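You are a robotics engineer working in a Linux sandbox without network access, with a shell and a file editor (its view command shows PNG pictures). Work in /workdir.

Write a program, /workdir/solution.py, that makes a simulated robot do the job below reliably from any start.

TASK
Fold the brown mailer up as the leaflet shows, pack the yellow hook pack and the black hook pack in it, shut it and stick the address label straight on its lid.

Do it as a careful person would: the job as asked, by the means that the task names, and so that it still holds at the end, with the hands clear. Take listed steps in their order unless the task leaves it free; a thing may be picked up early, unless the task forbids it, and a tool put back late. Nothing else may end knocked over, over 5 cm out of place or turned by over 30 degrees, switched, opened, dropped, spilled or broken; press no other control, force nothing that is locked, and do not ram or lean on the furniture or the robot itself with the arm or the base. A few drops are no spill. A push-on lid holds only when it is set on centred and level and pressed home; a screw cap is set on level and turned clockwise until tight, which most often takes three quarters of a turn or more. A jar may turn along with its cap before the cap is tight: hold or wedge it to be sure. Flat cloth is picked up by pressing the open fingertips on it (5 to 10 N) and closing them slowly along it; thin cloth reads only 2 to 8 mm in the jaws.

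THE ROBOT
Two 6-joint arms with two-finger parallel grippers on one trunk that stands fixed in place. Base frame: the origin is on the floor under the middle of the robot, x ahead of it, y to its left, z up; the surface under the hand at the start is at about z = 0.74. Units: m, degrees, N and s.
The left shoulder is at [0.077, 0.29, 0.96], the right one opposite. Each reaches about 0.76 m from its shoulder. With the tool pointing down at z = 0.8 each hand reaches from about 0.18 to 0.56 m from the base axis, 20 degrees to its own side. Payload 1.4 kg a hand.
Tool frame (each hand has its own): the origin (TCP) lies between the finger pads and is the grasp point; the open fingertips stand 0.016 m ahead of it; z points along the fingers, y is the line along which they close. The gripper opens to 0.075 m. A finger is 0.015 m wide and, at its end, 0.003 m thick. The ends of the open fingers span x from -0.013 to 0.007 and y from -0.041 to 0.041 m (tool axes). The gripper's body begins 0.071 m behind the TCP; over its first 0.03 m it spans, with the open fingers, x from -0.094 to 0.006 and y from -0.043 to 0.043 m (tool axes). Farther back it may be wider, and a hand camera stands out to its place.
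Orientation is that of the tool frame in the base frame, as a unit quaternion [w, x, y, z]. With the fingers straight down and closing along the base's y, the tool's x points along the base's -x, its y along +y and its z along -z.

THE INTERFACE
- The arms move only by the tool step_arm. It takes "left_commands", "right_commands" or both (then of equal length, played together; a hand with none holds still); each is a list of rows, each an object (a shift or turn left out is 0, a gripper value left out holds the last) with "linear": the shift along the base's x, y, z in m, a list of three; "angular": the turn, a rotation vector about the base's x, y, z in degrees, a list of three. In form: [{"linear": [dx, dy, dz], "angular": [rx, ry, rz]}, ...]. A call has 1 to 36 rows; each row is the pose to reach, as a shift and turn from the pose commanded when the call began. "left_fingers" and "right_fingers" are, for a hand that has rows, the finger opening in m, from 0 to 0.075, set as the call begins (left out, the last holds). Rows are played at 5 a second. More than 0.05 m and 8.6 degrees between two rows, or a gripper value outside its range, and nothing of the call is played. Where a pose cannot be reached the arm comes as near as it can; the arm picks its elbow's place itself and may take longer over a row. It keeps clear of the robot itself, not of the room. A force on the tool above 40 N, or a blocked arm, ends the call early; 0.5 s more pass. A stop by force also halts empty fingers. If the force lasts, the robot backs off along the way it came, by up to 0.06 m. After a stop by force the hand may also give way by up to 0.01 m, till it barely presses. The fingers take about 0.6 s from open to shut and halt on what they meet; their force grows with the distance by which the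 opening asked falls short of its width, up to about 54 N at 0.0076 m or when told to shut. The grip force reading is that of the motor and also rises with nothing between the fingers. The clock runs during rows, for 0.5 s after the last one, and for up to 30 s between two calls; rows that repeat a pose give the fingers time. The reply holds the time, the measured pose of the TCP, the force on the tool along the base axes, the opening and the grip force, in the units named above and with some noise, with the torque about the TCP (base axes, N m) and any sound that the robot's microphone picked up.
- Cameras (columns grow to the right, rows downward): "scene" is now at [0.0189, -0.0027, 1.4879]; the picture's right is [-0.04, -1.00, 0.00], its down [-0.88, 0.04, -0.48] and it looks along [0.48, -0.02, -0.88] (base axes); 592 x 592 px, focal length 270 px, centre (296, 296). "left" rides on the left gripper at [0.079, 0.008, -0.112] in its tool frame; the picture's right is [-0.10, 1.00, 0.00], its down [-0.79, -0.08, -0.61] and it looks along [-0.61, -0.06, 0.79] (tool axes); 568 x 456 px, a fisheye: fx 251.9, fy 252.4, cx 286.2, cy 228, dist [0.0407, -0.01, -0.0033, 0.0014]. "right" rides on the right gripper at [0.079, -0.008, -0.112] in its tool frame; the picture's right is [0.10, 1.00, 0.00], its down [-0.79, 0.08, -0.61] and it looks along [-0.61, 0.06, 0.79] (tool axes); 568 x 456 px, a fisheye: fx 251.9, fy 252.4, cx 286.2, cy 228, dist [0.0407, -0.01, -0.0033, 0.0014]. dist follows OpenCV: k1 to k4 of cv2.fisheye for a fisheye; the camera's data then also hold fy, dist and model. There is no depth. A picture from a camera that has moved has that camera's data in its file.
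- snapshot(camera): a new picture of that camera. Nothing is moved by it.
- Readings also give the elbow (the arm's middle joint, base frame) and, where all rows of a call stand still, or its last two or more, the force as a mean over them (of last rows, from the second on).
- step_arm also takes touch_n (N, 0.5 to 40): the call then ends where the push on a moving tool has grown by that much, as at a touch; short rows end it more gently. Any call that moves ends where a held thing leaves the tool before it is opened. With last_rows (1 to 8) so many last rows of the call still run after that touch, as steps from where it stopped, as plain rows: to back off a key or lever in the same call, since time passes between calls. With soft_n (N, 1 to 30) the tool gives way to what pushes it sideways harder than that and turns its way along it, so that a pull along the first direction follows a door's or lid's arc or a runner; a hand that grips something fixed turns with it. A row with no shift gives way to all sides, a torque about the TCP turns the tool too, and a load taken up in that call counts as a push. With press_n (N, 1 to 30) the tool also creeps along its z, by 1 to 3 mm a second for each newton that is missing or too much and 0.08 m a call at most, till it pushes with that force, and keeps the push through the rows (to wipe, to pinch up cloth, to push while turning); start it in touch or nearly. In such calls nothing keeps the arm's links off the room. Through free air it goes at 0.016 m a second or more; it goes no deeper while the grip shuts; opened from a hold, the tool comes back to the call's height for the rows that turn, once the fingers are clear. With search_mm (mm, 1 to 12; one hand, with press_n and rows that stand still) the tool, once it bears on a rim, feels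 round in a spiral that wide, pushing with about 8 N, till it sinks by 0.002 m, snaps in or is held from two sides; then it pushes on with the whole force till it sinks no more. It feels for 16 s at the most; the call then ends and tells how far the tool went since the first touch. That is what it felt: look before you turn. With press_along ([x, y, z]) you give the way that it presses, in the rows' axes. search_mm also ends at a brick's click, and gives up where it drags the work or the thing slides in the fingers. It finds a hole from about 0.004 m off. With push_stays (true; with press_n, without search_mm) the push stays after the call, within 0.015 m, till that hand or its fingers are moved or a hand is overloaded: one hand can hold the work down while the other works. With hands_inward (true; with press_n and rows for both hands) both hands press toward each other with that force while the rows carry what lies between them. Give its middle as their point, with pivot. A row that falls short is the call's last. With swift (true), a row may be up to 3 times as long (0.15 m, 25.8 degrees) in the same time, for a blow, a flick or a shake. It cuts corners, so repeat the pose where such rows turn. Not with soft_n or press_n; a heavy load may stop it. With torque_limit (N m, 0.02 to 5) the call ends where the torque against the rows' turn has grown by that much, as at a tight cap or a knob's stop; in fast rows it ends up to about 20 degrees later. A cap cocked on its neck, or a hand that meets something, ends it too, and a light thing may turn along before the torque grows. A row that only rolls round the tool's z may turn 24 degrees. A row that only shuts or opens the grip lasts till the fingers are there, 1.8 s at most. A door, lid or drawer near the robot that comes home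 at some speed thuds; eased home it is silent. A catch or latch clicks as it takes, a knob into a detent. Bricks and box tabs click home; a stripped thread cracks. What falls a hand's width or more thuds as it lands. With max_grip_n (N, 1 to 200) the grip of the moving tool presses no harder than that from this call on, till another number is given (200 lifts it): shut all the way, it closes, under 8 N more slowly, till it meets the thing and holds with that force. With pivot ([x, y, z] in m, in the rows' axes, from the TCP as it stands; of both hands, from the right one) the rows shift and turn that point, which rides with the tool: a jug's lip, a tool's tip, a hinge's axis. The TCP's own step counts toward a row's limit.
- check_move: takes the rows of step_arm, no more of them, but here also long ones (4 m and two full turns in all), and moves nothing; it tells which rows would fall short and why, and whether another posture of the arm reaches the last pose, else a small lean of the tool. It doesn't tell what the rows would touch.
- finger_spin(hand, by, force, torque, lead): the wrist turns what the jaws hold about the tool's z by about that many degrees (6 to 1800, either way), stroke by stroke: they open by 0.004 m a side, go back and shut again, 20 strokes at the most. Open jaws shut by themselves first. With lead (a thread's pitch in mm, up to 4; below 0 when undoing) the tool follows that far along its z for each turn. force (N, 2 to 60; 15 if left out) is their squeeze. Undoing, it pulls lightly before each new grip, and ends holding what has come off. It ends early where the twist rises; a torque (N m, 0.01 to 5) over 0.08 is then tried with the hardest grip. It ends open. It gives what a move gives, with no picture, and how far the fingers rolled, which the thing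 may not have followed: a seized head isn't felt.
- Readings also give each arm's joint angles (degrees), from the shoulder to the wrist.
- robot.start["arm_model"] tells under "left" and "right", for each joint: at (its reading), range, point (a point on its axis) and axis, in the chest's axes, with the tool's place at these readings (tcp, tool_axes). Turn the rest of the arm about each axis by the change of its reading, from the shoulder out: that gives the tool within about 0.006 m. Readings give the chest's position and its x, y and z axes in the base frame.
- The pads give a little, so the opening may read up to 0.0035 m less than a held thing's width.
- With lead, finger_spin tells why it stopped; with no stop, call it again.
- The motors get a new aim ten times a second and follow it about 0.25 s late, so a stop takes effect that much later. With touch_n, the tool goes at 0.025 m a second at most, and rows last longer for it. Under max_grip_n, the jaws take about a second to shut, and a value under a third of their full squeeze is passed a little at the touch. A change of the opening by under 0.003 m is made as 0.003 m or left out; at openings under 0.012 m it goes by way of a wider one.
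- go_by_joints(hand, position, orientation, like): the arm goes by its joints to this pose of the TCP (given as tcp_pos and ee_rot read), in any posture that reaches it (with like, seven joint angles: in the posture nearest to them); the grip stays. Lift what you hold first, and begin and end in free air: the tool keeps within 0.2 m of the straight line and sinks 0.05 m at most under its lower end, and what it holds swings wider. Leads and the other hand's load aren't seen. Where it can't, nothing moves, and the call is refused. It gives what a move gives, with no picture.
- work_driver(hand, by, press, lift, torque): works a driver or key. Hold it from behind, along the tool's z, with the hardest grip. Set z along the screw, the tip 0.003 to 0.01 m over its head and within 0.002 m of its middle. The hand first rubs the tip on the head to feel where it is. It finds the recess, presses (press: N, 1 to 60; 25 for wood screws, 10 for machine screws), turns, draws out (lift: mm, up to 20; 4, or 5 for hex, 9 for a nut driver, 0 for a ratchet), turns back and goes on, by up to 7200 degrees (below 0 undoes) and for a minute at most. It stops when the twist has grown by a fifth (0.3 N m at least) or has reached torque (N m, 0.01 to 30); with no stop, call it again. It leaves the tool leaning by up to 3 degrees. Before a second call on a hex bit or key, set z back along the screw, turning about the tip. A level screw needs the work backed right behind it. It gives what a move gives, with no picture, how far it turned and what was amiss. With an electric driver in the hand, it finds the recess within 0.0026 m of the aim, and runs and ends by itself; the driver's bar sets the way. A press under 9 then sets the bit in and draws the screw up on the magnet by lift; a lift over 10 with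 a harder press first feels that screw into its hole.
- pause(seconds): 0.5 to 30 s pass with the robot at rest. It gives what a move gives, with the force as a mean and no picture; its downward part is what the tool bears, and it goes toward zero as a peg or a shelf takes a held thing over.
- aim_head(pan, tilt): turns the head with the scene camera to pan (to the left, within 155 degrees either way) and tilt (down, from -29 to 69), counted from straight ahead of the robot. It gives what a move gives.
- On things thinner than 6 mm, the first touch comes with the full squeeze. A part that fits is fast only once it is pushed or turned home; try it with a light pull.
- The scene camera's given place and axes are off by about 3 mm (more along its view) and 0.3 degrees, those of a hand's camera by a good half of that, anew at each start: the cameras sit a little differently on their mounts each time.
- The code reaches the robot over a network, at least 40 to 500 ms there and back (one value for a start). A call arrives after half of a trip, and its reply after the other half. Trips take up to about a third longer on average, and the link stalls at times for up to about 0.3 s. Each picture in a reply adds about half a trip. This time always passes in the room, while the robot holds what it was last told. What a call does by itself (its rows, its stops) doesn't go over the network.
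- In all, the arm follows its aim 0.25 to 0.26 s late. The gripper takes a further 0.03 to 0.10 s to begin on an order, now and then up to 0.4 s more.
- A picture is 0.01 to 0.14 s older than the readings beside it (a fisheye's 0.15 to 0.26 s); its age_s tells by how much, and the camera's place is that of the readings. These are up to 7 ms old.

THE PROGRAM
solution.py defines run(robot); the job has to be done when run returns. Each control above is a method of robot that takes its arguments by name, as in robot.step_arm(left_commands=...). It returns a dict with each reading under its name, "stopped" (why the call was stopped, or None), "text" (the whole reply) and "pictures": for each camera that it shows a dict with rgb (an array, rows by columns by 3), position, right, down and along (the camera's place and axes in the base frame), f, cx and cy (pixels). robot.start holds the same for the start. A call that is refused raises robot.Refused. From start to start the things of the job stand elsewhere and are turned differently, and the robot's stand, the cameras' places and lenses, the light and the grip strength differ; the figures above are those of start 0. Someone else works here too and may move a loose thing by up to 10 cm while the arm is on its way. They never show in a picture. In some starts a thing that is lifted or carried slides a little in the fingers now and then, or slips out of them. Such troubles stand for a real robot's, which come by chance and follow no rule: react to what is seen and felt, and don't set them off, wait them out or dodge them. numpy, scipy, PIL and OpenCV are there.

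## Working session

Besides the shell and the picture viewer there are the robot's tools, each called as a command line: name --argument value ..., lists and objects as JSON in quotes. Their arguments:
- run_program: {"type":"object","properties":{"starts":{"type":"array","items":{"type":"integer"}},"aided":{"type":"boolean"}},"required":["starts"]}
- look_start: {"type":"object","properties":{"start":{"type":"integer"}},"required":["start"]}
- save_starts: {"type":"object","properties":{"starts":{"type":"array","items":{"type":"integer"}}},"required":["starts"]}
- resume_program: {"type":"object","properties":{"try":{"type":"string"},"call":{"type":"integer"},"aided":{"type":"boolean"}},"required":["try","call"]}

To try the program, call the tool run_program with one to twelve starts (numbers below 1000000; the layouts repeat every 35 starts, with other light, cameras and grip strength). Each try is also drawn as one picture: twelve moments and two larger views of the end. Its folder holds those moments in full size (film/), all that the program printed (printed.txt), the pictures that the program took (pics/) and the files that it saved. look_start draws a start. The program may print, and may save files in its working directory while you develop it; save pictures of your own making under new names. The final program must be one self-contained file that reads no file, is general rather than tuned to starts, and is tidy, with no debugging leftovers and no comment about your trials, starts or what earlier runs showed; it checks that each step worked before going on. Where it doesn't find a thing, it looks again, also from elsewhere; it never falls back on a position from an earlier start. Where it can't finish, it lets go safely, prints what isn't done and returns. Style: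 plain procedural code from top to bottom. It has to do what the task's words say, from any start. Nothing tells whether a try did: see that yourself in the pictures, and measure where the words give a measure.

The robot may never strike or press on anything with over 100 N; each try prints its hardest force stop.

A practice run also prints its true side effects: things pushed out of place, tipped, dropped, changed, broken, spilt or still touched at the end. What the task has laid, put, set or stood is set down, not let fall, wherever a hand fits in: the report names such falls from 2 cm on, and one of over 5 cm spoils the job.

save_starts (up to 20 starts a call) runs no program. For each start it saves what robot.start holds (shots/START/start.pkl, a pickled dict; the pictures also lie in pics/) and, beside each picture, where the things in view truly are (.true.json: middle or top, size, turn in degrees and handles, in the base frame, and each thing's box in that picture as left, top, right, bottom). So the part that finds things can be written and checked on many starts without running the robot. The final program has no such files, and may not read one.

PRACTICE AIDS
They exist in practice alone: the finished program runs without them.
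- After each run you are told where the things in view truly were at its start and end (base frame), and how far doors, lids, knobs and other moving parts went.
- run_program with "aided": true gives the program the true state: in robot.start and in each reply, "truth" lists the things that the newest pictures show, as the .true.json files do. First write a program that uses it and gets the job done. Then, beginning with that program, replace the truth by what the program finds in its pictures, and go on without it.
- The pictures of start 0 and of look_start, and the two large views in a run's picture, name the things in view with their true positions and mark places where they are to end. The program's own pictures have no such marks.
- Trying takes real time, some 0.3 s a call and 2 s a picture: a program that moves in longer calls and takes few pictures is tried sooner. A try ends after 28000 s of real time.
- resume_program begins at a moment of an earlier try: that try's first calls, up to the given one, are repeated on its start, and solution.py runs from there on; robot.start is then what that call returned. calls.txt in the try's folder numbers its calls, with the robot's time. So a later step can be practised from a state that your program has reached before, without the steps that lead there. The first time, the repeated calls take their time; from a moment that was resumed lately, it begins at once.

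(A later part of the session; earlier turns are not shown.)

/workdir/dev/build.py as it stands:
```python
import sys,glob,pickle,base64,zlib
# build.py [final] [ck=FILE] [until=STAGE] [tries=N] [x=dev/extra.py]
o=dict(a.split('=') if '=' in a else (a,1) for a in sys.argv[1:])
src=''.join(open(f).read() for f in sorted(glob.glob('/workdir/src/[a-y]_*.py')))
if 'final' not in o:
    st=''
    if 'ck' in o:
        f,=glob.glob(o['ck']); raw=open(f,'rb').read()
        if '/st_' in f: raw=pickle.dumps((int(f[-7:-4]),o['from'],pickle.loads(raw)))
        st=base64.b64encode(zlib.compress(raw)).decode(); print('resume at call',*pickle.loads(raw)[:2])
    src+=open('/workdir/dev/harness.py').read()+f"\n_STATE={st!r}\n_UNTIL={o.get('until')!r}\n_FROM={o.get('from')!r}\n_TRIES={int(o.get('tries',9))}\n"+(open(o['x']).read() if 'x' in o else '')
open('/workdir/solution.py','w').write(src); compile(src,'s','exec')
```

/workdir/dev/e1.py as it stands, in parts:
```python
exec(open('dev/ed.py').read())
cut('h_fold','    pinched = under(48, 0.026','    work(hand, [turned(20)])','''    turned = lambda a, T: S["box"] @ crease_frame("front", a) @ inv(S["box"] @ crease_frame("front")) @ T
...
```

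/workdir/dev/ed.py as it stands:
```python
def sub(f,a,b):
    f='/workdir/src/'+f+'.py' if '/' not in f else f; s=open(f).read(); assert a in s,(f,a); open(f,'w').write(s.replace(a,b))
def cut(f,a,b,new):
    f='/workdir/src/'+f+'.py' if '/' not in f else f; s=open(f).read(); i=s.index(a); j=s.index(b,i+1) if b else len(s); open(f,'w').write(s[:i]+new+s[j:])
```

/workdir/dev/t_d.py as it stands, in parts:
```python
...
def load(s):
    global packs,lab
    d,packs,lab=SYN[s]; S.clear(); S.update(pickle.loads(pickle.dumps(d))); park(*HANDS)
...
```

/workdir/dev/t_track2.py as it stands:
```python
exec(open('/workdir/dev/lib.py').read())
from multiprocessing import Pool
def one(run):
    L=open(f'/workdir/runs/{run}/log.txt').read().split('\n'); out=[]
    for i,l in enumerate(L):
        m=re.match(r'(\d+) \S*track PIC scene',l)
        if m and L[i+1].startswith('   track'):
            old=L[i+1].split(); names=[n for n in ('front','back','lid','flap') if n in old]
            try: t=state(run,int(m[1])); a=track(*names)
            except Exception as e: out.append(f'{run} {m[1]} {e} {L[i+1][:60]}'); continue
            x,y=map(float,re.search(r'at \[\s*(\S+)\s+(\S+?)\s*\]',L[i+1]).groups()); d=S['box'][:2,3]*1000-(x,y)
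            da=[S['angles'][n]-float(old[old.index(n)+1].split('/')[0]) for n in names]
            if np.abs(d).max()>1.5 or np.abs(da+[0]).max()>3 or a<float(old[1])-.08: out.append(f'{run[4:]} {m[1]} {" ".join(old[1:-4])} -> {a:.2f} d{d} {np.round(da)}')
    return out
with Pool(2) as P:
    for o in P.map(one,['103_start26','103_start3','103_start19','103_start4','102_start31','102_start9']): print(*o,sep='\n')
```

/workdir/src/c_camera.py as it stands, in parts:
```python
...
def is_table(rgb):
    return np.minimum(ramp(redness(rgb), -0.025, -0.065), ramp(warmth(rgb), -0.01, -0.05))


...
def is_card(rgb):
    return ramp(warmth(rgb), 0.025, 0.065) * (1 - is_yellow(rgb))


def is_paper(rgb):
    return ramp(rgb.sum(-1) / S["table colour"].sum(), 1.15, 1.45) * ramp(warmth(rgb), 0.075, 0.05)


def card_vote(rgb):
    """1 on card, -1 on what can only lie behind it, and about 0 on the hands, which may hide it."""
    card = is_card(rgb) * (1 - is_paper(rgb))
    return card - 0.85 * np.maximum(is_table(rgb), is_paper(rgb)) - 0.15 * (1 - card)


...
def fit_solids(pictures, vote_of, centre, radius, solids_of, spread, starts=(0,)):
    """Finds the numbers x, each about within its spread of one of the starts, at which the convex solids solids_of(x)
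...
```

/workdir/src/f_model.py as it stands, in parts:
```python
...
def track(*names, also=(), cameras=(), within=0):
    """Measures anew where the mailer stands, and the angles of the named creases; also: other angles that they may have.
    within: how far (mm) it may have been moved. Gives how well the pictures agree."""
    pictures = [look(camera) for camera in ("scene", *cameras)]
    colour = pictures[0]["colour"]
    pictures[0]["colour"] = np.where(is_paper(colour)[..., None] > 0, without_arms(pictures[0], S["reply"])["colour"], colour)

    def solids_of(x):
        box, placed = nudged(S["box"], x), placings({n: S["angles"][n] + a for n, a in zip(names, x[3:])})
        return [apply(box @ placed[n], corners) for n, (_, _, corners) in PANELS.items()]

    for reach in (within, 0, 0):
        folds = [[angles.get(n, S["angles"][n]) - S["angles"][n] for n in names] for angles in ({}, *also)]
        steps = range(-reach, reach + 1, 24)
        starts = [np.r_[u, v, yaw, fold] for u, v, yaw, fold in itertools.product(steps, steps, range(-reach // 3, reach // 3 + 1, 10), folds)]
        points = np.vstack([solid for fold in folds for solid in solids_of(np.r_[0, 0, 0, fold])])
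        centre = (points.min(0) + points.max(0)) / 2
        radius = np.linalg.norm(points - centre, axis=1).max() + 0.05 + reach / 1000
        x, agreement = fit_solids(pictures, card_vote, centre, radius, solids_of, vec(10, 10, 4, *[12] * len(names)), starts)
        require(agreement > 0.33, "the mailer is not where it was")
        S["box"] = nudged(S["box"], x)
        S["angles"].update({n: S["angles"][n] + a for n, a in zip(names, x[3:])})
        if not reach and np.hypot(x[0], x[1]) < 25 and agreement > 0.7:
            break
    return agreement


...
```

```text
truly, parts that move: brown mailer left wall top turns from 90 (shut) to 0 (open) degrees: 0 at the start, 0 to 0 on the way, 0 at the end; brown mailer left inner wall turns from 90 (shut) to 0 (open) degrees: 0 at the start, 0 to 0 on the way, 0 at the end; brown mailer left outer wall turns from 90 (shut) to 0 (open) degrees: -0 at the start, -0 to -0 on the way, -0 at the end; brown mailer left front ear turns from 90 (shut) to 0 (open) degrees: -0 at the start, -0 to -0 on the way, -0 at the end; brown mailer right front ear turns from 90 (shut) to 0 (open) degrees: -0 at the start, -0 to -0 on the way, -0 at the end; brown mailer front wall turns from 90 (shut) to 0 (open) degrees: 0 at the start, 0 to 0 on the way, 0 at the end; brown mailer left back ear turns from 90 (shut) to 0 (open) degrees: 0 at the start, 0 to 0 on the way, 0 at the end; brown mailer right outer wall turns from 90 (shut) to 0 (open) degrees: -0 at the start, -0 to -0 on the way, -0 at the end
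Traceback (most recent call last):
  File "solution.py", line 2107, in run
    try: _run(robot)
         ~~~~^^^^^^^
  File "solution.py", line 2012, in run
    keep_trying(*steps[0][1:])
    ~~~~~~~~~~~^^^^^^^^^^^^^^^
  File "solution.py", line 2100, in keep_trying
    return _keep(survey if step is survey else wrapped, *args)
  File "solution.py", line 1956, in keep_trying
    return step(*args)
  File "solution.py", line 857, in survey
    picture = locate_blank()
  File "solution.py", line 823, in locate_blank
    blank = find_blank(picture)
  File "solution.py", line 688, in find_blank
    rough, _ = search_outline(picture, card_vote, OUTLINE, CARD, range(-180, 180, 3), 0.006)
               ~~~~~~~~~~~~~~^^^^^^^^^^^^^^^^^^^^^^^^^^^^^^^^^^^^^^^^^^^^^^^^^^^^^^^^^^^^^^^
  File "solution.py", line 566, in search_outline
    vote = np.pad(vote_of(rgb) * is_seen(rgb), half).astype(np.float32)
                  ~~~~~~~^^^^^
  File "solution.py", line 533, in card_vote
    card = is_card(rgb) * (1 - is_paper(rgb))
                               ~~~~~~~~^^^^^
  File "solution.py", line 528, in is_paper
    return ramp(rgb.sum(-1) / S["table colour"].sum(), 1.15, 1.45) * ramp(warmth(rgb), 0.075, 0.05)
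                              ~^^^^^^^^^^^^^^^^
KeyError: 'table colour'

start 23: the program crashed; ended at 4 s after 3 calls; force stops 0; side effects: none; picture: runs/105_start23/film.png
truly, at the start (base frame, m): brown mailer middle [0.352, 0.132, 0.741], turned -105.0 degrees; hook pack middle [0.538, 0.402, 0.749], turned -176.0 degrees; brown mailer inside top [0.356, 0.131, 0.743], turned -105.0 degrees; hook pack middle [0.531, 0.29, 0.749], turned -11.0 degrees; address label middle [0.526, -0.177, 0.815], turned -56.0 degrees; brown mailer left front ear middle [0.298, 0.26, 0.741], turned to -0.0 degrees (shut 90.0, open 0.0); brown mailer right inner wall middle [0.303, -0.048, 0.741], turned to 0.0 degrees (shut 90.0, open 0.0); brown mailer right wall top middle [0.312, -0.016, 0.741], turned to 0.0 degrees (shut 90.0, open 0.0); brown mailer right outer wall middle [0.321, 0.017, 0.741], turned to -0.0 degrees (shut 90.0, open 0.0); brown mailer right front ear middle [0.24, 0.048, 0.741], turned to -0.0 degrees (shut 90.0, open 0.0); brown mailer left outer wall middle [0.383, 0.247, 0.741], turned to -0.0 degrees (shut 90.0, open 0.0); brown mailer left wall top middle [0.392, 0.279, 0.741], turned to 0.0 degrees (shut 90.0, open 0.0); brown mailer left inner wall middle [0.401, 0.311, 0.741], turned to 0.0 degrees (shut 90.0, open 0.0); brown mailer front wall middle [0.268, 0.155, 0.741], turned to 0.0 degrees (shut 90.0, open 0.0); brown mailer right back ear middle [0.406, 0.003, 0.741], turned to 0.0 degrees (shut 90.0, open 0.0); brown mailer left back ear middle [0.463, 0.215, 0.741], turned to 0.0 degrees (shut 90.0, open 0.0)
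truly, at the end (base frame, m): brown mailer middle [0.352, 0.132, 0.741], turned -105.0 degrees; hook pack middle [0.538, 0.402, 0.749], turned -176.0 degrees; brown mailer inside top [0.356, 0.131, 0.743], turned -105.0 degrees; hook pack middle [0.531, 0.29, 0.749], turned -11.0 degrees; address label middle [0.526, -0.177, 0.815], turned -56.0 degrees; door lever middle [0.089, 0.564, 1.021], turned to -0.0 degrees (shut 0.0, open 40.0)
truly, parts that move: brown mailer left front ear turns from 90 (shut) to 0 (open) degrees: -0 at the start, -0 to -0 on the way, -0 at the end; brown mailer right inner wall turns from 90 (shut) to 0 (open) degrees: 0 at the start, 0 to 0 on the way, 0 at the end; brown mailer right wall top turns from 90 (shut) to 0 (open) degrees: 0 at the start, 0 to 0 on the way, 0 at the end; brown mailer right outer wall turns from 90 (shut) to 0 (open) degrees: -0 at the start, -0 to -0 on the way, -0 at the end; brown mailer right front ear turns from 90 (shut) to 0 (open) degrees: -0 at the start, -0 to -0 on the way, -0 at the end; brown mailer left outer wall turns from 90 (shut) to 0 (open) degrees: -0 at the start, -0 to -0 on the way, -0 at the end; brown mailer left wall top turns from 90 (shut) to 0 (open) degrees: 0 at the start, 0 to 0 on the way, 0 at the end; brown mailer left inner wall turns from 90 (shut) to 0 (open) degrees: 0 at the start, 0 to 0 on the way, 0 at the end
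Traceback (most recent call last):
  File "solution.py", line 2107, in run
    try: _run(robot)
         ~~~~^^^^^^^
  File "solution.py", line 2012, in run
    keep_trying(*steps[0][1:])
    ~~~~~~~~~~~^^^^^^^^^^^^^^^
  File "solution.py", line 2100, in keep_trying
    return _keep(survey if step is survey else wrapped, *args)
  File "solution.py", line 1956, in keep_trying
    return step(*args)
  File "solution.py", line 857, in survey
    picture = locate_blank()
  File "solution.py", line 823, in locate_blank
    blank = find_blank(picture)
  File "solution.py", line 688, in find_blank
    rough, _ = search_outline(picture, card_vote, OUTLINE, CARD, range(-180, 180, 3), 0.006)
               ~~~~~~~~~~~~~~^^^^^^^^^^^^^^^^^^^^^^^^^^^^^^^^^^^^^^^^^^^^^^^^^^^^^^^^^^^^^^^
  File "solution.py", line 566, in search_outline
    vote = np.pad(vote_of(rgb) * is_seen(rgb), half).astype(np.float32)
                  ~~~~~~~^^^^^
  File "solution.py", line 533, in card_vote
    card = is_card(rgb) * (1 - is_paper(rgb))
                               ~~~~~~~~^^^^^
  File "solution.py", line 528, in is_paper
    return ramp(rgb.sum(-1) / S["table colour"].sum(), 1.15, 1.45) * ramp(warmth(rgb), 0.075, 0.05)
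                              ~^^^^^^^^^^^^^^^^
KeyError: 'table colour'
```

```bash
cd /workdir; sed -n '/^def warmth/,/^def is_paper/p;/^def balance_scene_camera/,/^def search_outline/p' src/c_camera.py; grep -n -A8 "^def table_colour" src/*.py | head -14; grep -n "table colour" src/*.py | cut -c1-120
```

```text
def warmth(rgb):
    return (rgb[..., 0] - rgb[..., 2]) / (rgb.sum(-1) + 30)


def ramp(value, start, end):
    return np.clip((value - start) / (end - start), 0, 1)


def is_table(rgb):
    return np.minimum(ramp(redness(rgb), -0.025, -0.065), ramp(warmth(rgb), -0.01, -0.05))


def is_yellow(rgb):
    return ramp((np.minimum(rgb[..., 0], rgb[..., 1]) - rgb[..., 2]) / (rgb.sum(-1) + 30), 0.135, 0.175)


def is_card(rgb):
    return ramp(warmth(rgb), 0.025, 0.065) * (1 - is_yellow(rgb))


def is_paper(rgb):
def balance_scene_camera():
    """Finds the scene camera's colour cast from the robot's grey base plate."""
    plate = plan_view(look("scene"), pose(p=(0, 0, PLATE[2])), np.linspace(0.06, 0.14, 9), np.linspace(-0.2, 0.2, 41))
    grey = np.mean(plate[plate.sum(-1) < 1.2 * np.median(plate.sum(-1))], 0)
    gain = S["gain"]["scene"] / grey
    S["gain"]["scene"] = gain / gain.mean()


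def table_colour(picture):
    """The colour of the table top around the blank."""
    rgb = plan_view(picture, S["box"], np.arange(-0.1, 0.28, 0.005), np.arange(-0.22, 0.22, 0.005))
    top = rgb[(redness(rgb) < -0.06) & (warmth(rgb) < -0.03)]
    require(len(top) > 100, "the table top is not in sight")
    return np.median(top, 0)


def balance_hand_camera(hand):
    """Makes a hand's camera see the table top in the colour that the scene camera sees."""
    gain = S["gain"][hand] * S["table colour"] / table_colour(look(hand))
    S["gain"][hand] = gain / gain.mean()


# ---------------------------------------------------------------- finding shapes in pictures

def search_outline(picture, vote_of, outline, height, yaws, cell):
src/c_camera.py:105:def table_colour(picture):
src/c_camera.py-106-    """The colour of the table top around the blank."""
src/c_camera.py-107-    rgb = plan_view(picture, S["box"], np.arange(-0.1, 0.28, 0.005), np.arange(-0.22, 0.22, 0.005))
src/c_camera.py-108-    top = rgb[(redness(rgb) < -0.06) & (warmth(rgb) < -0.03)]
src/c_camera.py-109-    require(len(top) > 100, "the table top is not in sight")
src/c_camera.py-110-    return np.median(top, 0)
src/c_camera.py-111-
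src/c_camera.py-112-
src/c_camera.py-113-def balance_hand_camera(hand):
src/c_camera.py:88:    return ramp(rgb.sum(-1) / S["table colour"].sum(), 1.15, 1.45) * ramp(warmth(rgb), 0.075, 0.05)
src/c_camera.py:115:    gain = S["gain"][hand] * S["table colour"] / table_colour(look(hand))
src/e_setup.py:111:    free = (is_table(rgb) > 0.9) & (rgb.sum(-1) > 0.5 * S["table colour"].sum())
src/e_setup.py:136:    S["table colour"] = table_colour(picture)
src/g_things.py:18:    cell, top = 0.005, S["table colour"]
```

```bash
cd /workdir; python3 - <<'EOF'
exec(open('dev/ed.py').read())
sub('src/c_camera.py','''    card = is_card(rgb) * (1 - is_paper(rgb))
    return card - 0.85 * np.maximum(is_table(rgb), is_paper(rgb)) - 0.15 * (1 - card)
''','''    card = is_card(rgb)
    return card - 0.85 * is_table(rgb) - 0.15 * (1 - card)


def mailer_vote(rgb):
    """The same for standing card, which may have the leaflet behind it."""
    paper = is_paper(rgb)
    return card_vote(rgb) * (1 - paper) - paper
''')
sub('src/f_model.py','fit_solids(pictures, card_vote,','fit_solids(pictures, mailer_vote,')
EOF
grep -n "card_vote" src/*.py | cut -c1-100; python3 dev/t_track2.py 2>&1 | cut -c1-150 | head -14
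cat > dev/smoke.py <<'EOF'
# replays the stored pictures of a run through the built program's survey, with moves left out
import sys,glob,pickle,json,re,cv2,numpy as np
g={}; exec(open('/workdir/solution.py').read().split('# ---- dev')[0],g) if False else exec(''.join(open(f).read() for f in sorted(glob.glob('/workdir/src/[a-y]_*.py'))),g)
st=pickle.load(open('/workdir/shots/5/start.pkl','rb'))
class R:
    start=st
    class Refused(Exception): pass
    def snapshot(s,camera): return {'pictures':st['pictures']}
    def step_arm(s,**k): return dict(st,text='',stopped=None)
    def go_by_joints(s,**k): return dict(st,text='',stopped=None)
    def aim_head(s,**k): return dict(st,text='',stopped=None)
g['begin'](R()); g['survey'](); print('survey ok',g['S']['box'][:2,3],g['S']['table size'],g['S']['label'] is not None)
try: g['make_ready']()
except g['Failed'] as e: print('make_ready:',e)
EOF
python3 dev/smoke.py; python3 -m pyflakes solution.py 2>/dev/null | head; python3 dev/build.py tries=3
```

```text
src/c_camera.py:91:def card_vote(rgb):
src/c_camera.py:100:    return card_vote(rgb) * (1 - paper) - paper
src/d_blank.py:60:    rough, _ = search_outline(picture, card_vote, OUTLINE, CARD, range(-180, 180, 
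start26 153 0.95 box-5,+2,+1 front 47/-999 back 44/-999 lid -2/-999 -> 0.95 d[-0.2  0.6] [ 0. -5. -4.]
start26 395 0.73 box-6,+1,-3 lid -38/-999 -> 0.94 d[-0.1 -1.1] [38.]
start26 416 0.75 box-7,+1,-2 lid -38/-999 -> 0.68 d[0.1 0. ] [4.]
start26 423 0.71 box-5,+2,-2 t1 lid -38/-0 -> 0.63 d[-0.2 -0.1] [2.]
start26 437 0.74 box-7,+1,-2 lid -37/-999 -> 0.67 d[-0.4  0.1] [4.]
start3 101 0.96 box-2,-2,+0 back 42/-999 -> 0.96 d[-0.5  0.5] [-5.]
start3 112 0.96 box-3,-3,+0 front 46/-999 back 42/-999 lid -4/-999 -> 0.96 d[-1.2 -0.3] [  1. -14.  19.]
start19 153 0.94 box+1,-2,+0 front 49/-999 back 70/-999 lid 14/1 at -> 0.81 d[0.7 2.4] [ -0. -82.  17.]
start19 377 0.95 box-1,-2,+0 lid 2/-999 flap 54/-999 -> 0.94 d[ 0.  -0.1] [0. 3.]
start4 217 0.94 box+4,-4,+0 lid 1/-999 right outer 1/-999 right top 6/-999 right inner 14/-999 -> 0.91 d[-1.7 -0.1] [-1.]
start31 110 0.92 box+1,-0,+0 front 49/-999 back 44/-999 lid 1/-999 -> 0.93 d[-0.7  0. ] [  0.  -0. -10.]
start31 144 0.72 box+1,-4,-0 -> 0.67 d[-0.5  1.7] []
start31 348 0.97 box-0,-1,-0 lid -2/-999 flap 59/-999 at -> 0.97 d[ 0. -0.] [ 0. -6.]
start31 351 0.94 box-1,-0,+0 lid -2/-3 flap 69/-999 -> 0.94 d[-0.2 -0.1] [-0.  3.]
survey ok [0.35479318 0.13558204] [0.3175 0.48  ] False
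make_ready: the blank could not be slid to its place
```

run_program --starts '[4,15,26,27,5,6,8,10,11,12,20,23]' --aided true

```text
start 4: the program ran to its end; ended at 1077 s after 530 calls; force stops 0; side effects: none; picture: runs/106_start4/film.png
truly, at the start (base frame, m): brown mailer middle [0.382, 0.228, 0.741], turned -59.0 degrees; hook pack middle [0.224, 0.516, 0.749], turned -63.0 degrees; brown mailer inside top [0.386, 0.231, 0.743], turned -59.0 degrees; hook pack middle [0.327, 0.571, 0.749], turned 138.0 degrees; address label middle [0.713, 0.163, 0.815], turned -23.0 degrees; brown mailer right front ear middle [0.365, 0.09, 0.741], turned to -0.0 degrees (shut 90.0, open 0.0); brown mailer front wall middle [0.308, 0.184, 0.741], turned to 0.0 degrees (shut 90.0, open 0.0); brown mailer left inner wall middle [0.287, 0.389, 0.741], turned to 0.0 degrees (shut 90.0, open 0.0); brown mailer left wall top middle [0.304, 0.36, 0.741], turned to 0.0 degrees (shut 90.0, open 0.0); brown mailer right outer wall middle [0.443, 0.126, 0.741], turned to -0.0 degrees (shut 90.0, open 0.0); brown mailer right wall top middle [0.46, 0.097, 0.741], turned to 0.0 degrees (shut 90.0, open 0.0); brown mailer left outer wall middle [0.322, 0.331, 0.741], turned to -0.0 degrees (shut 90.0, open 0.0); brown mailer right inner wall middle [0.477, 0.068, 0.741], turned to 0.0 degrees (shut 90.0, open 0.0); brown mailer left front ear middle [0.253, 0.279, 0.741], turned to -0.0 degrees (shut 90.0, open 0.0); brown mailer left back ear middle [0.4, 0.367, 0.741], turned to 0.0 degrees (shut 90.0, open 0.0); brown mailer right back ear middle [0.512, 0.178, 0.741], turned to 0.0 degrees (shut 90.0, open 0.0)
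truly, at the end (base frame, m): brown mailer middle [0.335, 0.106, 0.741], turned -92.0 degrees; hook pack middle [0.333, 0.144, 0.752], turned -2.0 degrees; address label middle [0.713, 0.163, 0.815], turned -23.0 degrees; brown mailer left wall top middle [0.339, 0.191, 0.802], turned to 90.7 degrees (shut 90.0, open 0.0); brown mailer left lid wing middle [0.335, 0.18, 0.816], turned to 96.8 degrees (shut 90.0, open 0.0); brown mailer left outer wall middle [0.339, 0.195, 0.772], turned to 89.6 degrees (shut 90.0, open 0.0); brown mailer right wall top middle [0.332, 0.021, 0.803], turned to 88.0 degrees (shut 90.0, open 0.0); brown mailer right lid wing middle [0.329, 0.031, 0.816], turned to 95.6 degrees (shut 90.0, open 0.0); brown mailer left inner wall middle [0.339, 0.187, 0.772], turned to 88.6 degrees (shut 90.0, open 0.0); brown mailer left front ear middle [0.307, 0.192, 0.771], turned to 89.5 degrees (shut 90.0, open 0.0); brown mailer right outer wall middle [0.332, 0.018, 0.772], turned to 89.6 degrees (shut 90.0, open 0.0); brown mailer right inner wall middle [0.332, 0.025, 0.773], turned to 91.3 degrees (shut 90.0, open 0.0); brown mailer right front ear middle [0.301, 0.022, 0.771], turned to 89.5 degrees (shut 90.0, open 0.0); brown mailer lid middle [0.346, 0.106, 0.834], turned to 53.7 degrees (shut 90.0, open 0.0); brown mailer tuck flap middle [0.274, 0.108, 0.863], turned to 40.7 degrees (shut 90.0, open 0.0); brown mailer front wall middle [0.279, 0.108, 0.772], turned to 90.4 degrees (shut 90.0, open 0.0)
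truly, parts that move: brown mailer right front ear turns from 90 (shut) to 0 (open) degrees: -0 at the start, -0 to 162.3 on the way, 89.5 at the end; brown mailer front wall turns from 90 (shut) to 0 (open) degrees: 0 at the start, 0 to 94.8 on the way, 90.4 at the end; brown mailer left inner wall turns from 90 (shut) to 0 (open) degrees: 0 at the start, -0.3 to 111.8 on the way, 88.6 at the end; brown mailer left wall top turns from 90 (shut) to 0 (open) degrees: 0 at the start, -0.2 to 91.9 on the way, 90.7 at the end; brown mailer right outer wall turns from 90 (shut) to 0 (open) degrees: -0 at the start, -1.6 to 90.4 on the way, 89.6 at the end; brown mailer right wall top turns from 90 (shut) to 0 (open) degrees: 0 at the start, -0.4 to 98.1 on the way, 88 at the end; brown mailer left outer wall turns from 90 (shut) to 0 (open) degrees: -0 at the start, -0.1 to 90.5 on the way, 89.6 at the end; brown mailer right inner wall turns from 90 (shut) to 0 (open) degrees: 0 at the start, 0 to 109.9 on the way, 91.3 at the end
[292] put_in_pack_black lfe=90 lo=90 lt=91 li=88 lw=11
Setback: the black pack was not caught.
[436] shut_lid F=90 B=91 Lid=78 T=74 lfe=90 rbe=90 lt=91 rt=88 ri=91 lw=97 rw=96
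Setback: the tuck flap jammed.
[483] shut_lid F=90 Lid=53 T=42 lfe=90 rfe=90 lo=90 lt=91 li=89 ro=90 rt=88 ri=91 lw=97 rw=96
Setback: the lid did not stay shut.
[529] shut_lid F=90 Lid=54 T=41 lfe=90 rfe=90 lo=90 lt=91 li=89 ro=90 rt=88 ri=91 lw=97 rw=96
Failed('the lid did not stay shut')
calls 530 t=1074 F=90 Lid=54 T=41 lfe=90 rfe=90 lo=90 lt=91 li=89 ro=90 rt=88 ri=91 lw=97 rw=96

start 15: the program ran to its end; ended at 913 s after 447 calls; force stops 0; side effects: none; picture: runs/106_start15/film.png
truly, at the start (base frame, m): brown mailer middle [0.276, 0.243, 0.741], turned -47.0 degrees; hook pack middle [0.327, 0.56, 0.749], turned -3.0 degrees; brown mailer inside top [0.279, 0.246, 0.743], turned -47.0 degrees; hook pack middle [0.146, 0.635, 0.749], turned -13.0 degrees; address label middle [0.644, 0.094, 0.815], turned -24.0 degrees; brown mailer left lid wing middle [0.336, 0.434, 0.741], turned to 0.0 degrees (shut 90.0, open 0.0); brown mailer right front ear middle [0.288, 0.104, 0.741], turned to -0.0 degrees (shut 90.0, open 0.0); brown mailer left back ear middle [0.264, 0.382, 0.741], turned to 0.0 degrees (shut 90.0, open 0.0); brown mailer lid middle [0.403, 0.36, 0.741], turned to -0.0 degrees (shut 90.0, open 0.0); brown mailer right wall top middle [0.38, 0.131, 0.741], turned to 0.0 degrees (shut 90.0, open 0.0); brown mailer right outer wall middle [0.357, 0.156, 0.741], turned to -0.0 degrees (shut 90.0, open 0.0); brown mailer right inner wall middle [0.403, 0.106, 0.741], turned to 0.0 degrees (shut 90.0, open 0.0); brown mailer back wall middle [0.34, 0.302, 0.741], turned to -0.0 degrees (shut 90.0, open 0.0); brown mailer front wall middle [0.213, 0.184, 0.741], turned to -0.0 degrees (shut 90.0, open 0.0); brown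 mailer left wall top middle [0.172, 0.355, 0.741], turned to 0.0 degrees (shut 90.0, open 0.0); brown mailer left outer wall middle [0.195, 0.33, 0.741], turned to -0.0 degrees (shut 90.0, open 0.0)
truly, at the end (base frame, m): brown mailer inside top [0.411, 0.076, 0.743], turned -95.0 degrees; address label middle [0.404, 0.057, 0.802], turned -95.0 degrees; door lever middle [-0.195, 0.391, 1.021], turned to -0.0 degrees (shut 0.0, open 40.0)
truly, parts that move: brown mailer left lid wing turns from 90 (shut) to 0 (open) degrees: 0 at the start, -0.4 to 172 on the way, 97.6 at the end; brown mailer right front ear turns from 90 (shut) to 0 (open) degrees: -0 at the start, -0 to 171.9 on the way, 89.5 at the end; brown mailer left back ear turns from 90 (shut) to 0 (open) degrees: 0 at the start, -16.3 to 152.9 on the way, 89.5 at the end; brown mailer lid turns from 90 (shut) to 0 (open) degrees: -0 at the start, -15.8 to 91.5 on the way, 91.5 at the end; brown mailer right wall top turns from 90 (shut) to 0 (open) degrees: 0 at the start, -0.5 to 99 on the way, 89.7 at the end; brown mailer right outer wall turns from 90 (shut) to 0 (open) degrees: -0 at the start, -1.5 to 90.4 on the way, 89.5 at the end; brown mailer right inner wall turns from 90 (shut) to 0 (open) degrees: 0 at the start, 0 to 111.2 on the way, 89.7 at the end; brown mailer back wall turns from 90 (shut) to 0 (open) degrees: -0 at the start, -0 to 144 on the way, 90.9 at the end
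calls 447 t=913

start 26: the program ran to its end; ended at 877 s after 428 calls; force stops 0; side effects: none; picture: runs/106_start26/film.png
truly, at the start (base frame, m): brown mailer middle [0.315, 0.178, 0.741], turned -107.0 degrees; hook pack middle [0.556, 0.42, 0.749], turned 167.0 degrees; brown mailer inside top [0.319, 0.177, 0.743], turned -107.0 degrees; hook pack middle [0.528, 0.318, 0.749], turned -173.0 degrees; address label middle [0.538, -0.2, 0.815], turned -118.0 degrees; brown mailer right inner wall middle [0.261, 0.0, 0.741], turned to 0.0 degrees (shut 90.0, open 0.0); brown mailer right wall top middle [0.271, 0.032, 0.741], turned to 0.0 degrees (shut 90.0, open 0.0); brown mailer right outer wall middle [0.28, 0.064, 0.741], turned to -0.0 degrees (shut 90.0, open 0.0); brown mailer right back ear middle [0.365, 0.048, 0.741], turned to 0.0 degrees (shut 90.0, open 0.0); brown mailer right front ear middle [0.201, 0.098, 0.741], turned to -0.0 degrees (shut 90.0, open 0.0); brown mailer right lid wing middle [0.452, 0.032, 0.741], turned to 0.0 degrees (shut 90.0, open 0.0); brown mailer back wall middle [0.398, 0.152, 0.741], turned to -0.0 degrees (shut 90.0, open 0.0); brown mailer left front ear middle [0.265, 0.308, 0.741], turned to -0.0 degrees (shut 90.0, open 0.0); brown mailer front wall middle [0.232, 0.203, 0.741], turned to 0.0 degrees (shut 90.0, open 0.0); brown mailer left outer wall middle [0.35, 0.292, 0.741], turned to -0.0 degrees (shut 90.0, open 0.0); brown mailer left wall top middle [0.359, 0.324, 0.741], turned to 0.0 degrees (shut 90.0, open 0.0)
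truly, at the end (base frame, m): brown mailer inside top [0.412, 0.072, 0.743], turned -93.0 degrees; address label middle [0.538, -0.2, 0.815], turned -118.0 degrees; brown mailer left wall top middle [0.412, 0.158, 0.803], turned to 86.1 degrees (shut 90.0, open 0.0)
truly, parts that move: brown mailer right inner wall turns from 90 (shut) to 0 (open) degrees: 0 at the start, 0 to 102.3 on the way, 85.9 at the end; brown mailer right wall top turns from 90 (shut) to 0 (open) degrees: 0 at the start, -0.3 to 98.2 on the way, 93.4 at the end; brown mailer right outer wall turns from 90 (shut) to 0 (open) degrees: -0 at the start, -0.1 to 90.4 on the way, 89.6 at the end; brown mailer right back ear turns from 90 (shut) to 0 (open) degrees: 0 at the start, -22.5 to 171.9 on the way, 89.5 at the end; brown mailer right front ear turns from 90 (shut) to 0 (open) degrees: -0 at the start, -0 to 165.3 on the way, 89.5 at the end; brown mailer right lid wing turns from 90 (shut) to 0 (open) degrees: 0 at the start, -0.4 to 172 on the way, 95.9 at the end; brown mailer back wall turns from 90 (shut) to 0 (open) degrees: -0 at the start, -0 to 146.8 on the way, 91.2 at the end; brown mailer left front ear turns from 90 (shut) to 0 (open) degrees: -0 at the start, -0 to 172 on the way, 89.5 at the end
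[394] stick_label lt=86
Setback: the label does not lie on the lid.
calls 428 t=877 lt=86

start 27: the program ran to its end; ended at 722 s after 327 calls; force stops 0; side effects: none; picture: runs/106_start27/film.png
truly, at the start (base frame, m): brown mailer middle [0.408, 0.392, 0.741], turned -106.0 degrees; hook pack middle [0.184, 0.468, 0.749], turned 26.0 degrees; brown mailer inside top [0.411, 0.391, 0.743], turned -106.0 degrees; hook pack middle [0.119, 0.631, 0.749], turned -55.0 degrees; address label middle [0.719, 0.129, 0.815], turned -11.0 degrees; brown mailer right front ear middle [0.295, 0.311, 0.741], turned to -0.0 degrees (shut 90.0, open 0.0); brown mailer front wall middle [0.324, 0.417, 0.741], turned to 0.0 degrees (shut 90.0, open 0.0); brown mailer right outer wall middle [0.374, 0.278, 0.741], turned to -0.0 degrees (shut 90.0, open 0.0); brown mailer right wall top middle [0.365, 0.246, 0.741], turned to 0.0 degrees (shut 90.0, open 0.0); brown mailer right inner wall middle [0.355, 0.214, 0.741], turned to 0.0 degrees (shut 90.0, open 0.0); brown mailer left front ear middle [0.356, 0.522, 0.741], turned to -0.0 degrees (shut 90.0, open 0.0); brown mailer right back ear middle [0.459, 0.263, 0.741], turned to 0.0 degrees (shut 90.0, open 0.0); brown mailer back wall middle [0.491, 0.368, 0.741], turned to -0.0 degrees (shut 90.0, open 0.0); brown mailer left outer wall middle [0.441, 0.507, 0.741], turned to -0.0 degrees (shut 90.0, open 0.0); brown mailer left wall top middle [0.451, 0.539, 0.741], turned to 0.0 degrees (shut 90.0, open 0.0); brown mailer left back ear middle [0.521, 0.474, 0.741], turned to 0.0 degrees (shut 90.0, open 0.0)
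truly, at the end (base frame, m): brown mailer middle [0.375, 0.207, 0.741], turned -79.0 degrees; hook pack middle [0.184, 0.468, 0.749], turned 26.0 degrees; brown mailer inside top [0.379, 0.208, 0.743], turned -79.0 degrees; hook pack middle [0.119, 0.631, 0.749], turned -55.0 degrees; address label middle [0.719, 0.129, 0.815], turned -11.0 degrees; door lever middle [-0.159, 0.426, 1.021], turned to -0.0 degrees (shut 0.0, open 40.0)
truly, parts that move: brown mailer right front ear turns from 90 (shut) to 0 (open) degrees: -0 at the start, -0.3 to 164.4 on the way, 89.5 at the end; brown mailer front wall turns from 90 (shut) to 0 (open) degrees: 0 at the start, -3.3 to 95.2 on the way, 90 at the end; brown mailer right outer wall turns from 90 (shut) to 0 (open) degrees: -0 at the start, -0.3 to 90.5 on the way, 89.6 at the end; brown mailer right wall top turns from 90 (shut) to 0 (open) degrees: 0 at the start, -1.3 to 98.6 on the way, 80.5 at the end; brown mailer right inner wall turns from 90 (shut) to 0 (open) degrees: 0 at the start, 0 to 120.3 on the way, 98.7 at the end; brown mailer left front ear turns from 90 (shut) to 0 (open) degrees: -0 at the start, -0 to 172 on the way, 89.5 at the end; brown mailer right back ear turns from 90 (shut) to 0 (open) degrees: 0 at the start, -18.2 to 169 on the way, 89.5 at the end; brown mailer back wall turns from 90 (shut) to 0 (open) degrees: -0 at the start, -0 to 144.8 on the way, 90.6 at the end
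[210] fold_side_right F=91 lfe=90 rfe=90 rbe=90 lo=90 lt=79 li=100 ro=89 rt=86 ri=79 rw=1
Setback: the right side wall did not roll over.
[284] put_in_pack_yellow 
Setback: a pack is out of reach.
[305] put_in_pack_yellow 
Setback: a pack is out of reach.
[326] put_in_pack_yellow 
Failed('a pack is out of reach')
calls 327 t=718

start 5: the program ran to its end; ended at 788 s after 406 calls; force stops 0; side effects: none; picture: runs/106_start5/film.png
truly, at the start (base frame, m): brown mailer middle [0.356, 0.132, 0.741], turned -109.0 degrees; hook pack middle [0.597, 0.316, 0.749], turned -113.0 degrees; brown mailer inside top [0.36, 0.131, 0.743], turned -109.0 degrees; hook pack middle [0.588, 0.46, 0.749], turned 126.0 degrees; address label middle [0.47, -0.232, 0.815], turned -75.0 degrees; brown mailer left front ear middle [0.311, 0.264, 0.741], turned to -0.0 degrees (shut 90.0, open 0.0); brown mailer right wall top middle [0.306, -0.012, 0.741], turned to 0.0 degrees (shut 90.0, open 0.0); brown mailer right inner wall middle [0.295, -0.044, 0.741], turned to 0.0 degrees (shut 90.0, open 0.0); brown mailer right outer wall middle [0.317, 0.02, 0.741], turned to -0.0 degrees (shut 90.0, open 0.0); brown mailer right front ear middle [0.239, 0.056, 0.741], turned to -0.0 degrees (shut 90.0, open 0.0); brown mailer left outer wall middle [0.395, 0.245, 0.741], turned to -0.0 degrees (shut 90.0, open 0.0); brown mailer front wall middle [0.274, 0.161, 0.741], turned to 0.0 degrees (shut 90.0, open 0.0); brown mailer left wall top middle [0.406, 0.277, 0.741], turned to 0.0 degrees (shut 90.0, open 0.0); brown mailer right back ear middle [0.401, 0.0, 0.741], turned to 0.0 degrees (shut 90.0, open 0.0); brown mailer left inner wall middle [0.416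, 0.308, 0.741], turned to 0.0 degrees (shut 90.0, open 0.0); brown mailer left back ear middle [0.473, 0.208, 0.741], turned to 0.0 degrees (shut 90.0, open 0.0)
truly, at the end (base frame, m): brown mailer inside top [0.386, 0.064, 0.743], turned -86.0 degrees; address label middle [0.47, -0.232, 0.815], turned -75.0 degrees; door lever middle [0.089, 0.564, 1.021], turned to -0.0 degrees (shut 0.0, open 40.0); brown mailer left wall top middle [0.376, 0.148, 0.803], turned to 87.9 degrees (shut 90.0, open 0.0)
truly, parts that move: brown mailer left front ear turns from 90 (shut) to 0 (open) degrees: -0 at the start, -0 to 171.9 on the way, 89.5 at the end; brown mailer right wall top turns from 90 (shut) to 0 (open) degrees: 0 at the start, -0.3 to 98.9 on the way, 88.8 at the end; brown mailer right inner wall turns from 90 (shut) to 0 (open) degrees: 0 at the start, 0 to 108.1 on the way, 90.5 at the end; brown mailer right outer wall turns from 90 (shut) to 0 (open) degrees: -0 at the start, -0.1 to 90.4 on the way, 89.5 at the end; brown mailer right front ear turns from 90 (shut) to 0 (open) degrees: -0 at the start, -0 to 165.3 on the way, 89.5 at the end; brown mailer left outer wall turns from 90 (shut) to 0 (open) degrees: -0 at the start, -0.9 to 90.5 on the way, 89.5 at the end; brown mailer front wall turns from 90 (shut) to 0 (open) degrees: 0 at the start, 0 to 95.4 on the way, 89.2 at the end; brown mailer left wall top turns from 90 (shut) to 0 (open) degrees: 0 at the start, 0 to 89 on the way, 87.9 at the end
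calls 406 t=788 lt=88

start 6: the program ran to its end; ended at 891 s after 497 calls; force stops 1, the hardest at 40 N; side effects: none; picture: runs/106_start6/film.png
truly, at the start (base frame, m): brown mailer middle [0.371, 0.12, 0.741], turned -87.0 degrees; hook pack middle [0.458, 0.401, 0.749], turned 123.0 degrees; brown mailer inside top [0.375, 0.12, 0.743], turned -87.0 degrees; hook pack middle [0.565, 0.474, 0.749], turned -147.0 degrees; address label middle [0.449, -0.262, 0.815], turned -112.0 degrees; brown mailer right front ear middle [0.291, 0.006, 0.741], turned to -0.0 degrees (shut 90.0, open 0.0); brown mailer left inner wall middle [0.36, 0.306, 0.741], turned to 0.0 degrees (shut 90.0, open 0.0); brown mailer left wall top middle [0.362, 0.273, 0.741], turned to 0.0 degrees (shut 90.0, open 0.0); brown mailer right outer wall middle [0.377, 0.001, 0.741], turned to -0.0 degrees (shut 90.0, open 0.0); brown mailer front wall middle [0.284, 0.115, 0.741], turned to 0.0 degrees (shut 90.0, open 0.0); brown mailer right wall top middle [0.379, -0.032, 0.741], turned to 0.0 degrees (shut 90.0, open 0.0); brown mailer right inner wall middle [0.381, -0.066, 0.741], turned to 0.0 degrees (shut 90.0, open 0.0); brown mailer left outer wall middle [0.364, 0.239, 0.741], turned to -0.0 degrees (shut 90.0, open 0.0); brown mailer left front ear middle [0.279, 0.225, 0.741], turned to -0.0 degrees (shut 90.0, open 0.0); brown mailer left back ear middle [0.45, 0.235, 0.741], turned to 0.0 degrees (shut 90.0, open 0.0); brown mailer right back ear middle [0.462, 0.015, 0.741], turned to 0.0 degrees (shut 90.0, open 0.0)
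truly, at the end (base frame, m): brown mailer inside top [0.397, 0.033, 0.743], turned -91.0 degrees; address label middle [0.449, -0.262, 0.815], turned -112.0 degrees; door lever middle [0.089, 0.564, 1.021], turned to -0.0 degrees (shut 0.0, open 40.0); brown mailer left wall top middle [0.395, 0.119, 0.803], turned to 83.6 degrees (shut 90.0, open 0.0)
truly, parts that move: brown mailer right front ear turns from 90 (shut) to 0 (open) degrees: -0 at the start, -0 to 166.2 on the way, 89.5 at the end; brown mailer left inner wall turns from 90 (shut) to 0 (open) degrees: 0 at the start, 0 to 113.4 on the way, 95.7 at the end; brown mailer left wall top turns from 90 (shut) to 0 (open) degrees: 0 at the start, 0 to 84.6 on the way, 83.6 at the end; brown mailer right outer wall turns from 90 (shut) to 0 (open) degrees: -0 at the start, -0 to 90.4 on the way, 89.6 at the end; brown mailer front wall turns from 90 (shut) to 0 (open) degrees: 0 at the start, 0 to 92.7 on the way, 89.4 at the end; brown mailer right wall top turns from 90 (shut) to 0 (open) degrees: 0 at the start, -0.2 to 98.6 on the way, 93.4 at the end; brown mailer right inner wall turns from 90 (shut) to 0 (open) degrees: 0 at the start, 0 to 105.3 on the way, 86 at the end; brown mailer left outer wall turns from 90 (shut) to 0 (open) degrees: -0 at the start, -0.5 to 90.4 on the way, 89.6 at the end
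[203] fold_side_right F=91 lfe=90 rfe=90 lbe=90 rbe=90 lo=90 lt=81 li=99 ro=90 rt=92 ri=88
Setback: a move was cut short: stopped in row 1 (right hand): the force on the tool passed its limit at 40 N (the readings are from after the stop); the commanded pose is now the measured one.
[232] put_in_pack_yellow F=91 B=89 T=1 lfe=90 rbe=90 lo=90 lt=84 li=96 ri=86 lw=12
Setback: the yellow pack was not caught.
[391] shut_lid F=90 Lid=71 T=101 lo=90 lt=84 ro=90 rt=93 lw=96 rw=96
Setback: the lid did not stay shut.
[444] stick_label F=89 Lid=91 lt=84 ro=90 rt=93 ri=86 rw=96
Setback: the right arm cannot reach its pose.
[470] stick_label 
Setback: the label does not lie on the lid.
[496] stick_label lt=84
Failed('the label does not lie on the lid')
calls 497 t=890 lt=84

start 8: the program ran to its end; ended at 997 s after 430 calls; force stops 0; side effects: none; picture: runs/106_start8/film.png
truly, at the start (base frame, m): brown mailer middle [0.413, 0.07, 0.741], turned -105.0 degrees; hook pack middle [0.641, 0.34, 0.749], turned 74.0 degrees; brown mailer inside top [0.417, 0.069, 0.743], turned -105.0 degrees; hook pack middle [0.439, 0.402, 0.749], turned -108.0 degrees; address label middle [0.528, -0.227, 0.815], turned -123.0 degrees; brown mailer left front ear middle [0.358, 0.198, 0.741], turned to -0.0 degrees (shut 90.0, open 0.0); brown mailer left outer wall middle [0.443, 0.185, 0.741], turned to -0.0 degrees (shut 90.0, open 0.0); brown mailer front wall middle [0.329, 0.091, 0.741], turned to 0.0 degrees (shut 90.0, open 0.0); brown mailer left wall top middle [0.451, 0.218, 0.741], turned to 0.0 degrees (shut 90.0, open 0.0); brown mailer left inner wall middle [0.46, 0.25, 0.741], turned to 0.0 degrees (shut 90.0, open 0.0); brown mailer left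 back ear middle [0.523, 0.155, 0.741], turned to 0.0 degrees (shut 90.0, open 0.0); brown mailer right front ear middle [0.302, -0.015, 0.741], turned to -0.0 degrees (shut 90.0, open 0.0); brown mailer back wall middle [0.497, 0.048, 0.741], turned to -0.0 degrees (shut 90.0, open 0.0); brown mailer right outer wall middle [0.383, -0.046, 0.741], turned to -0.0 degrees (shut 90.0, open 0.0); brown mailer left lid wing middle [0.605, 0.122, 0.741], turned to 0.0 degrees (shut 90.0, open 0.0); brown mailer right wall top middle [0.374, -0.078, 0.741], turned to 0.0 degrees (shut 90.0, open 0.0)
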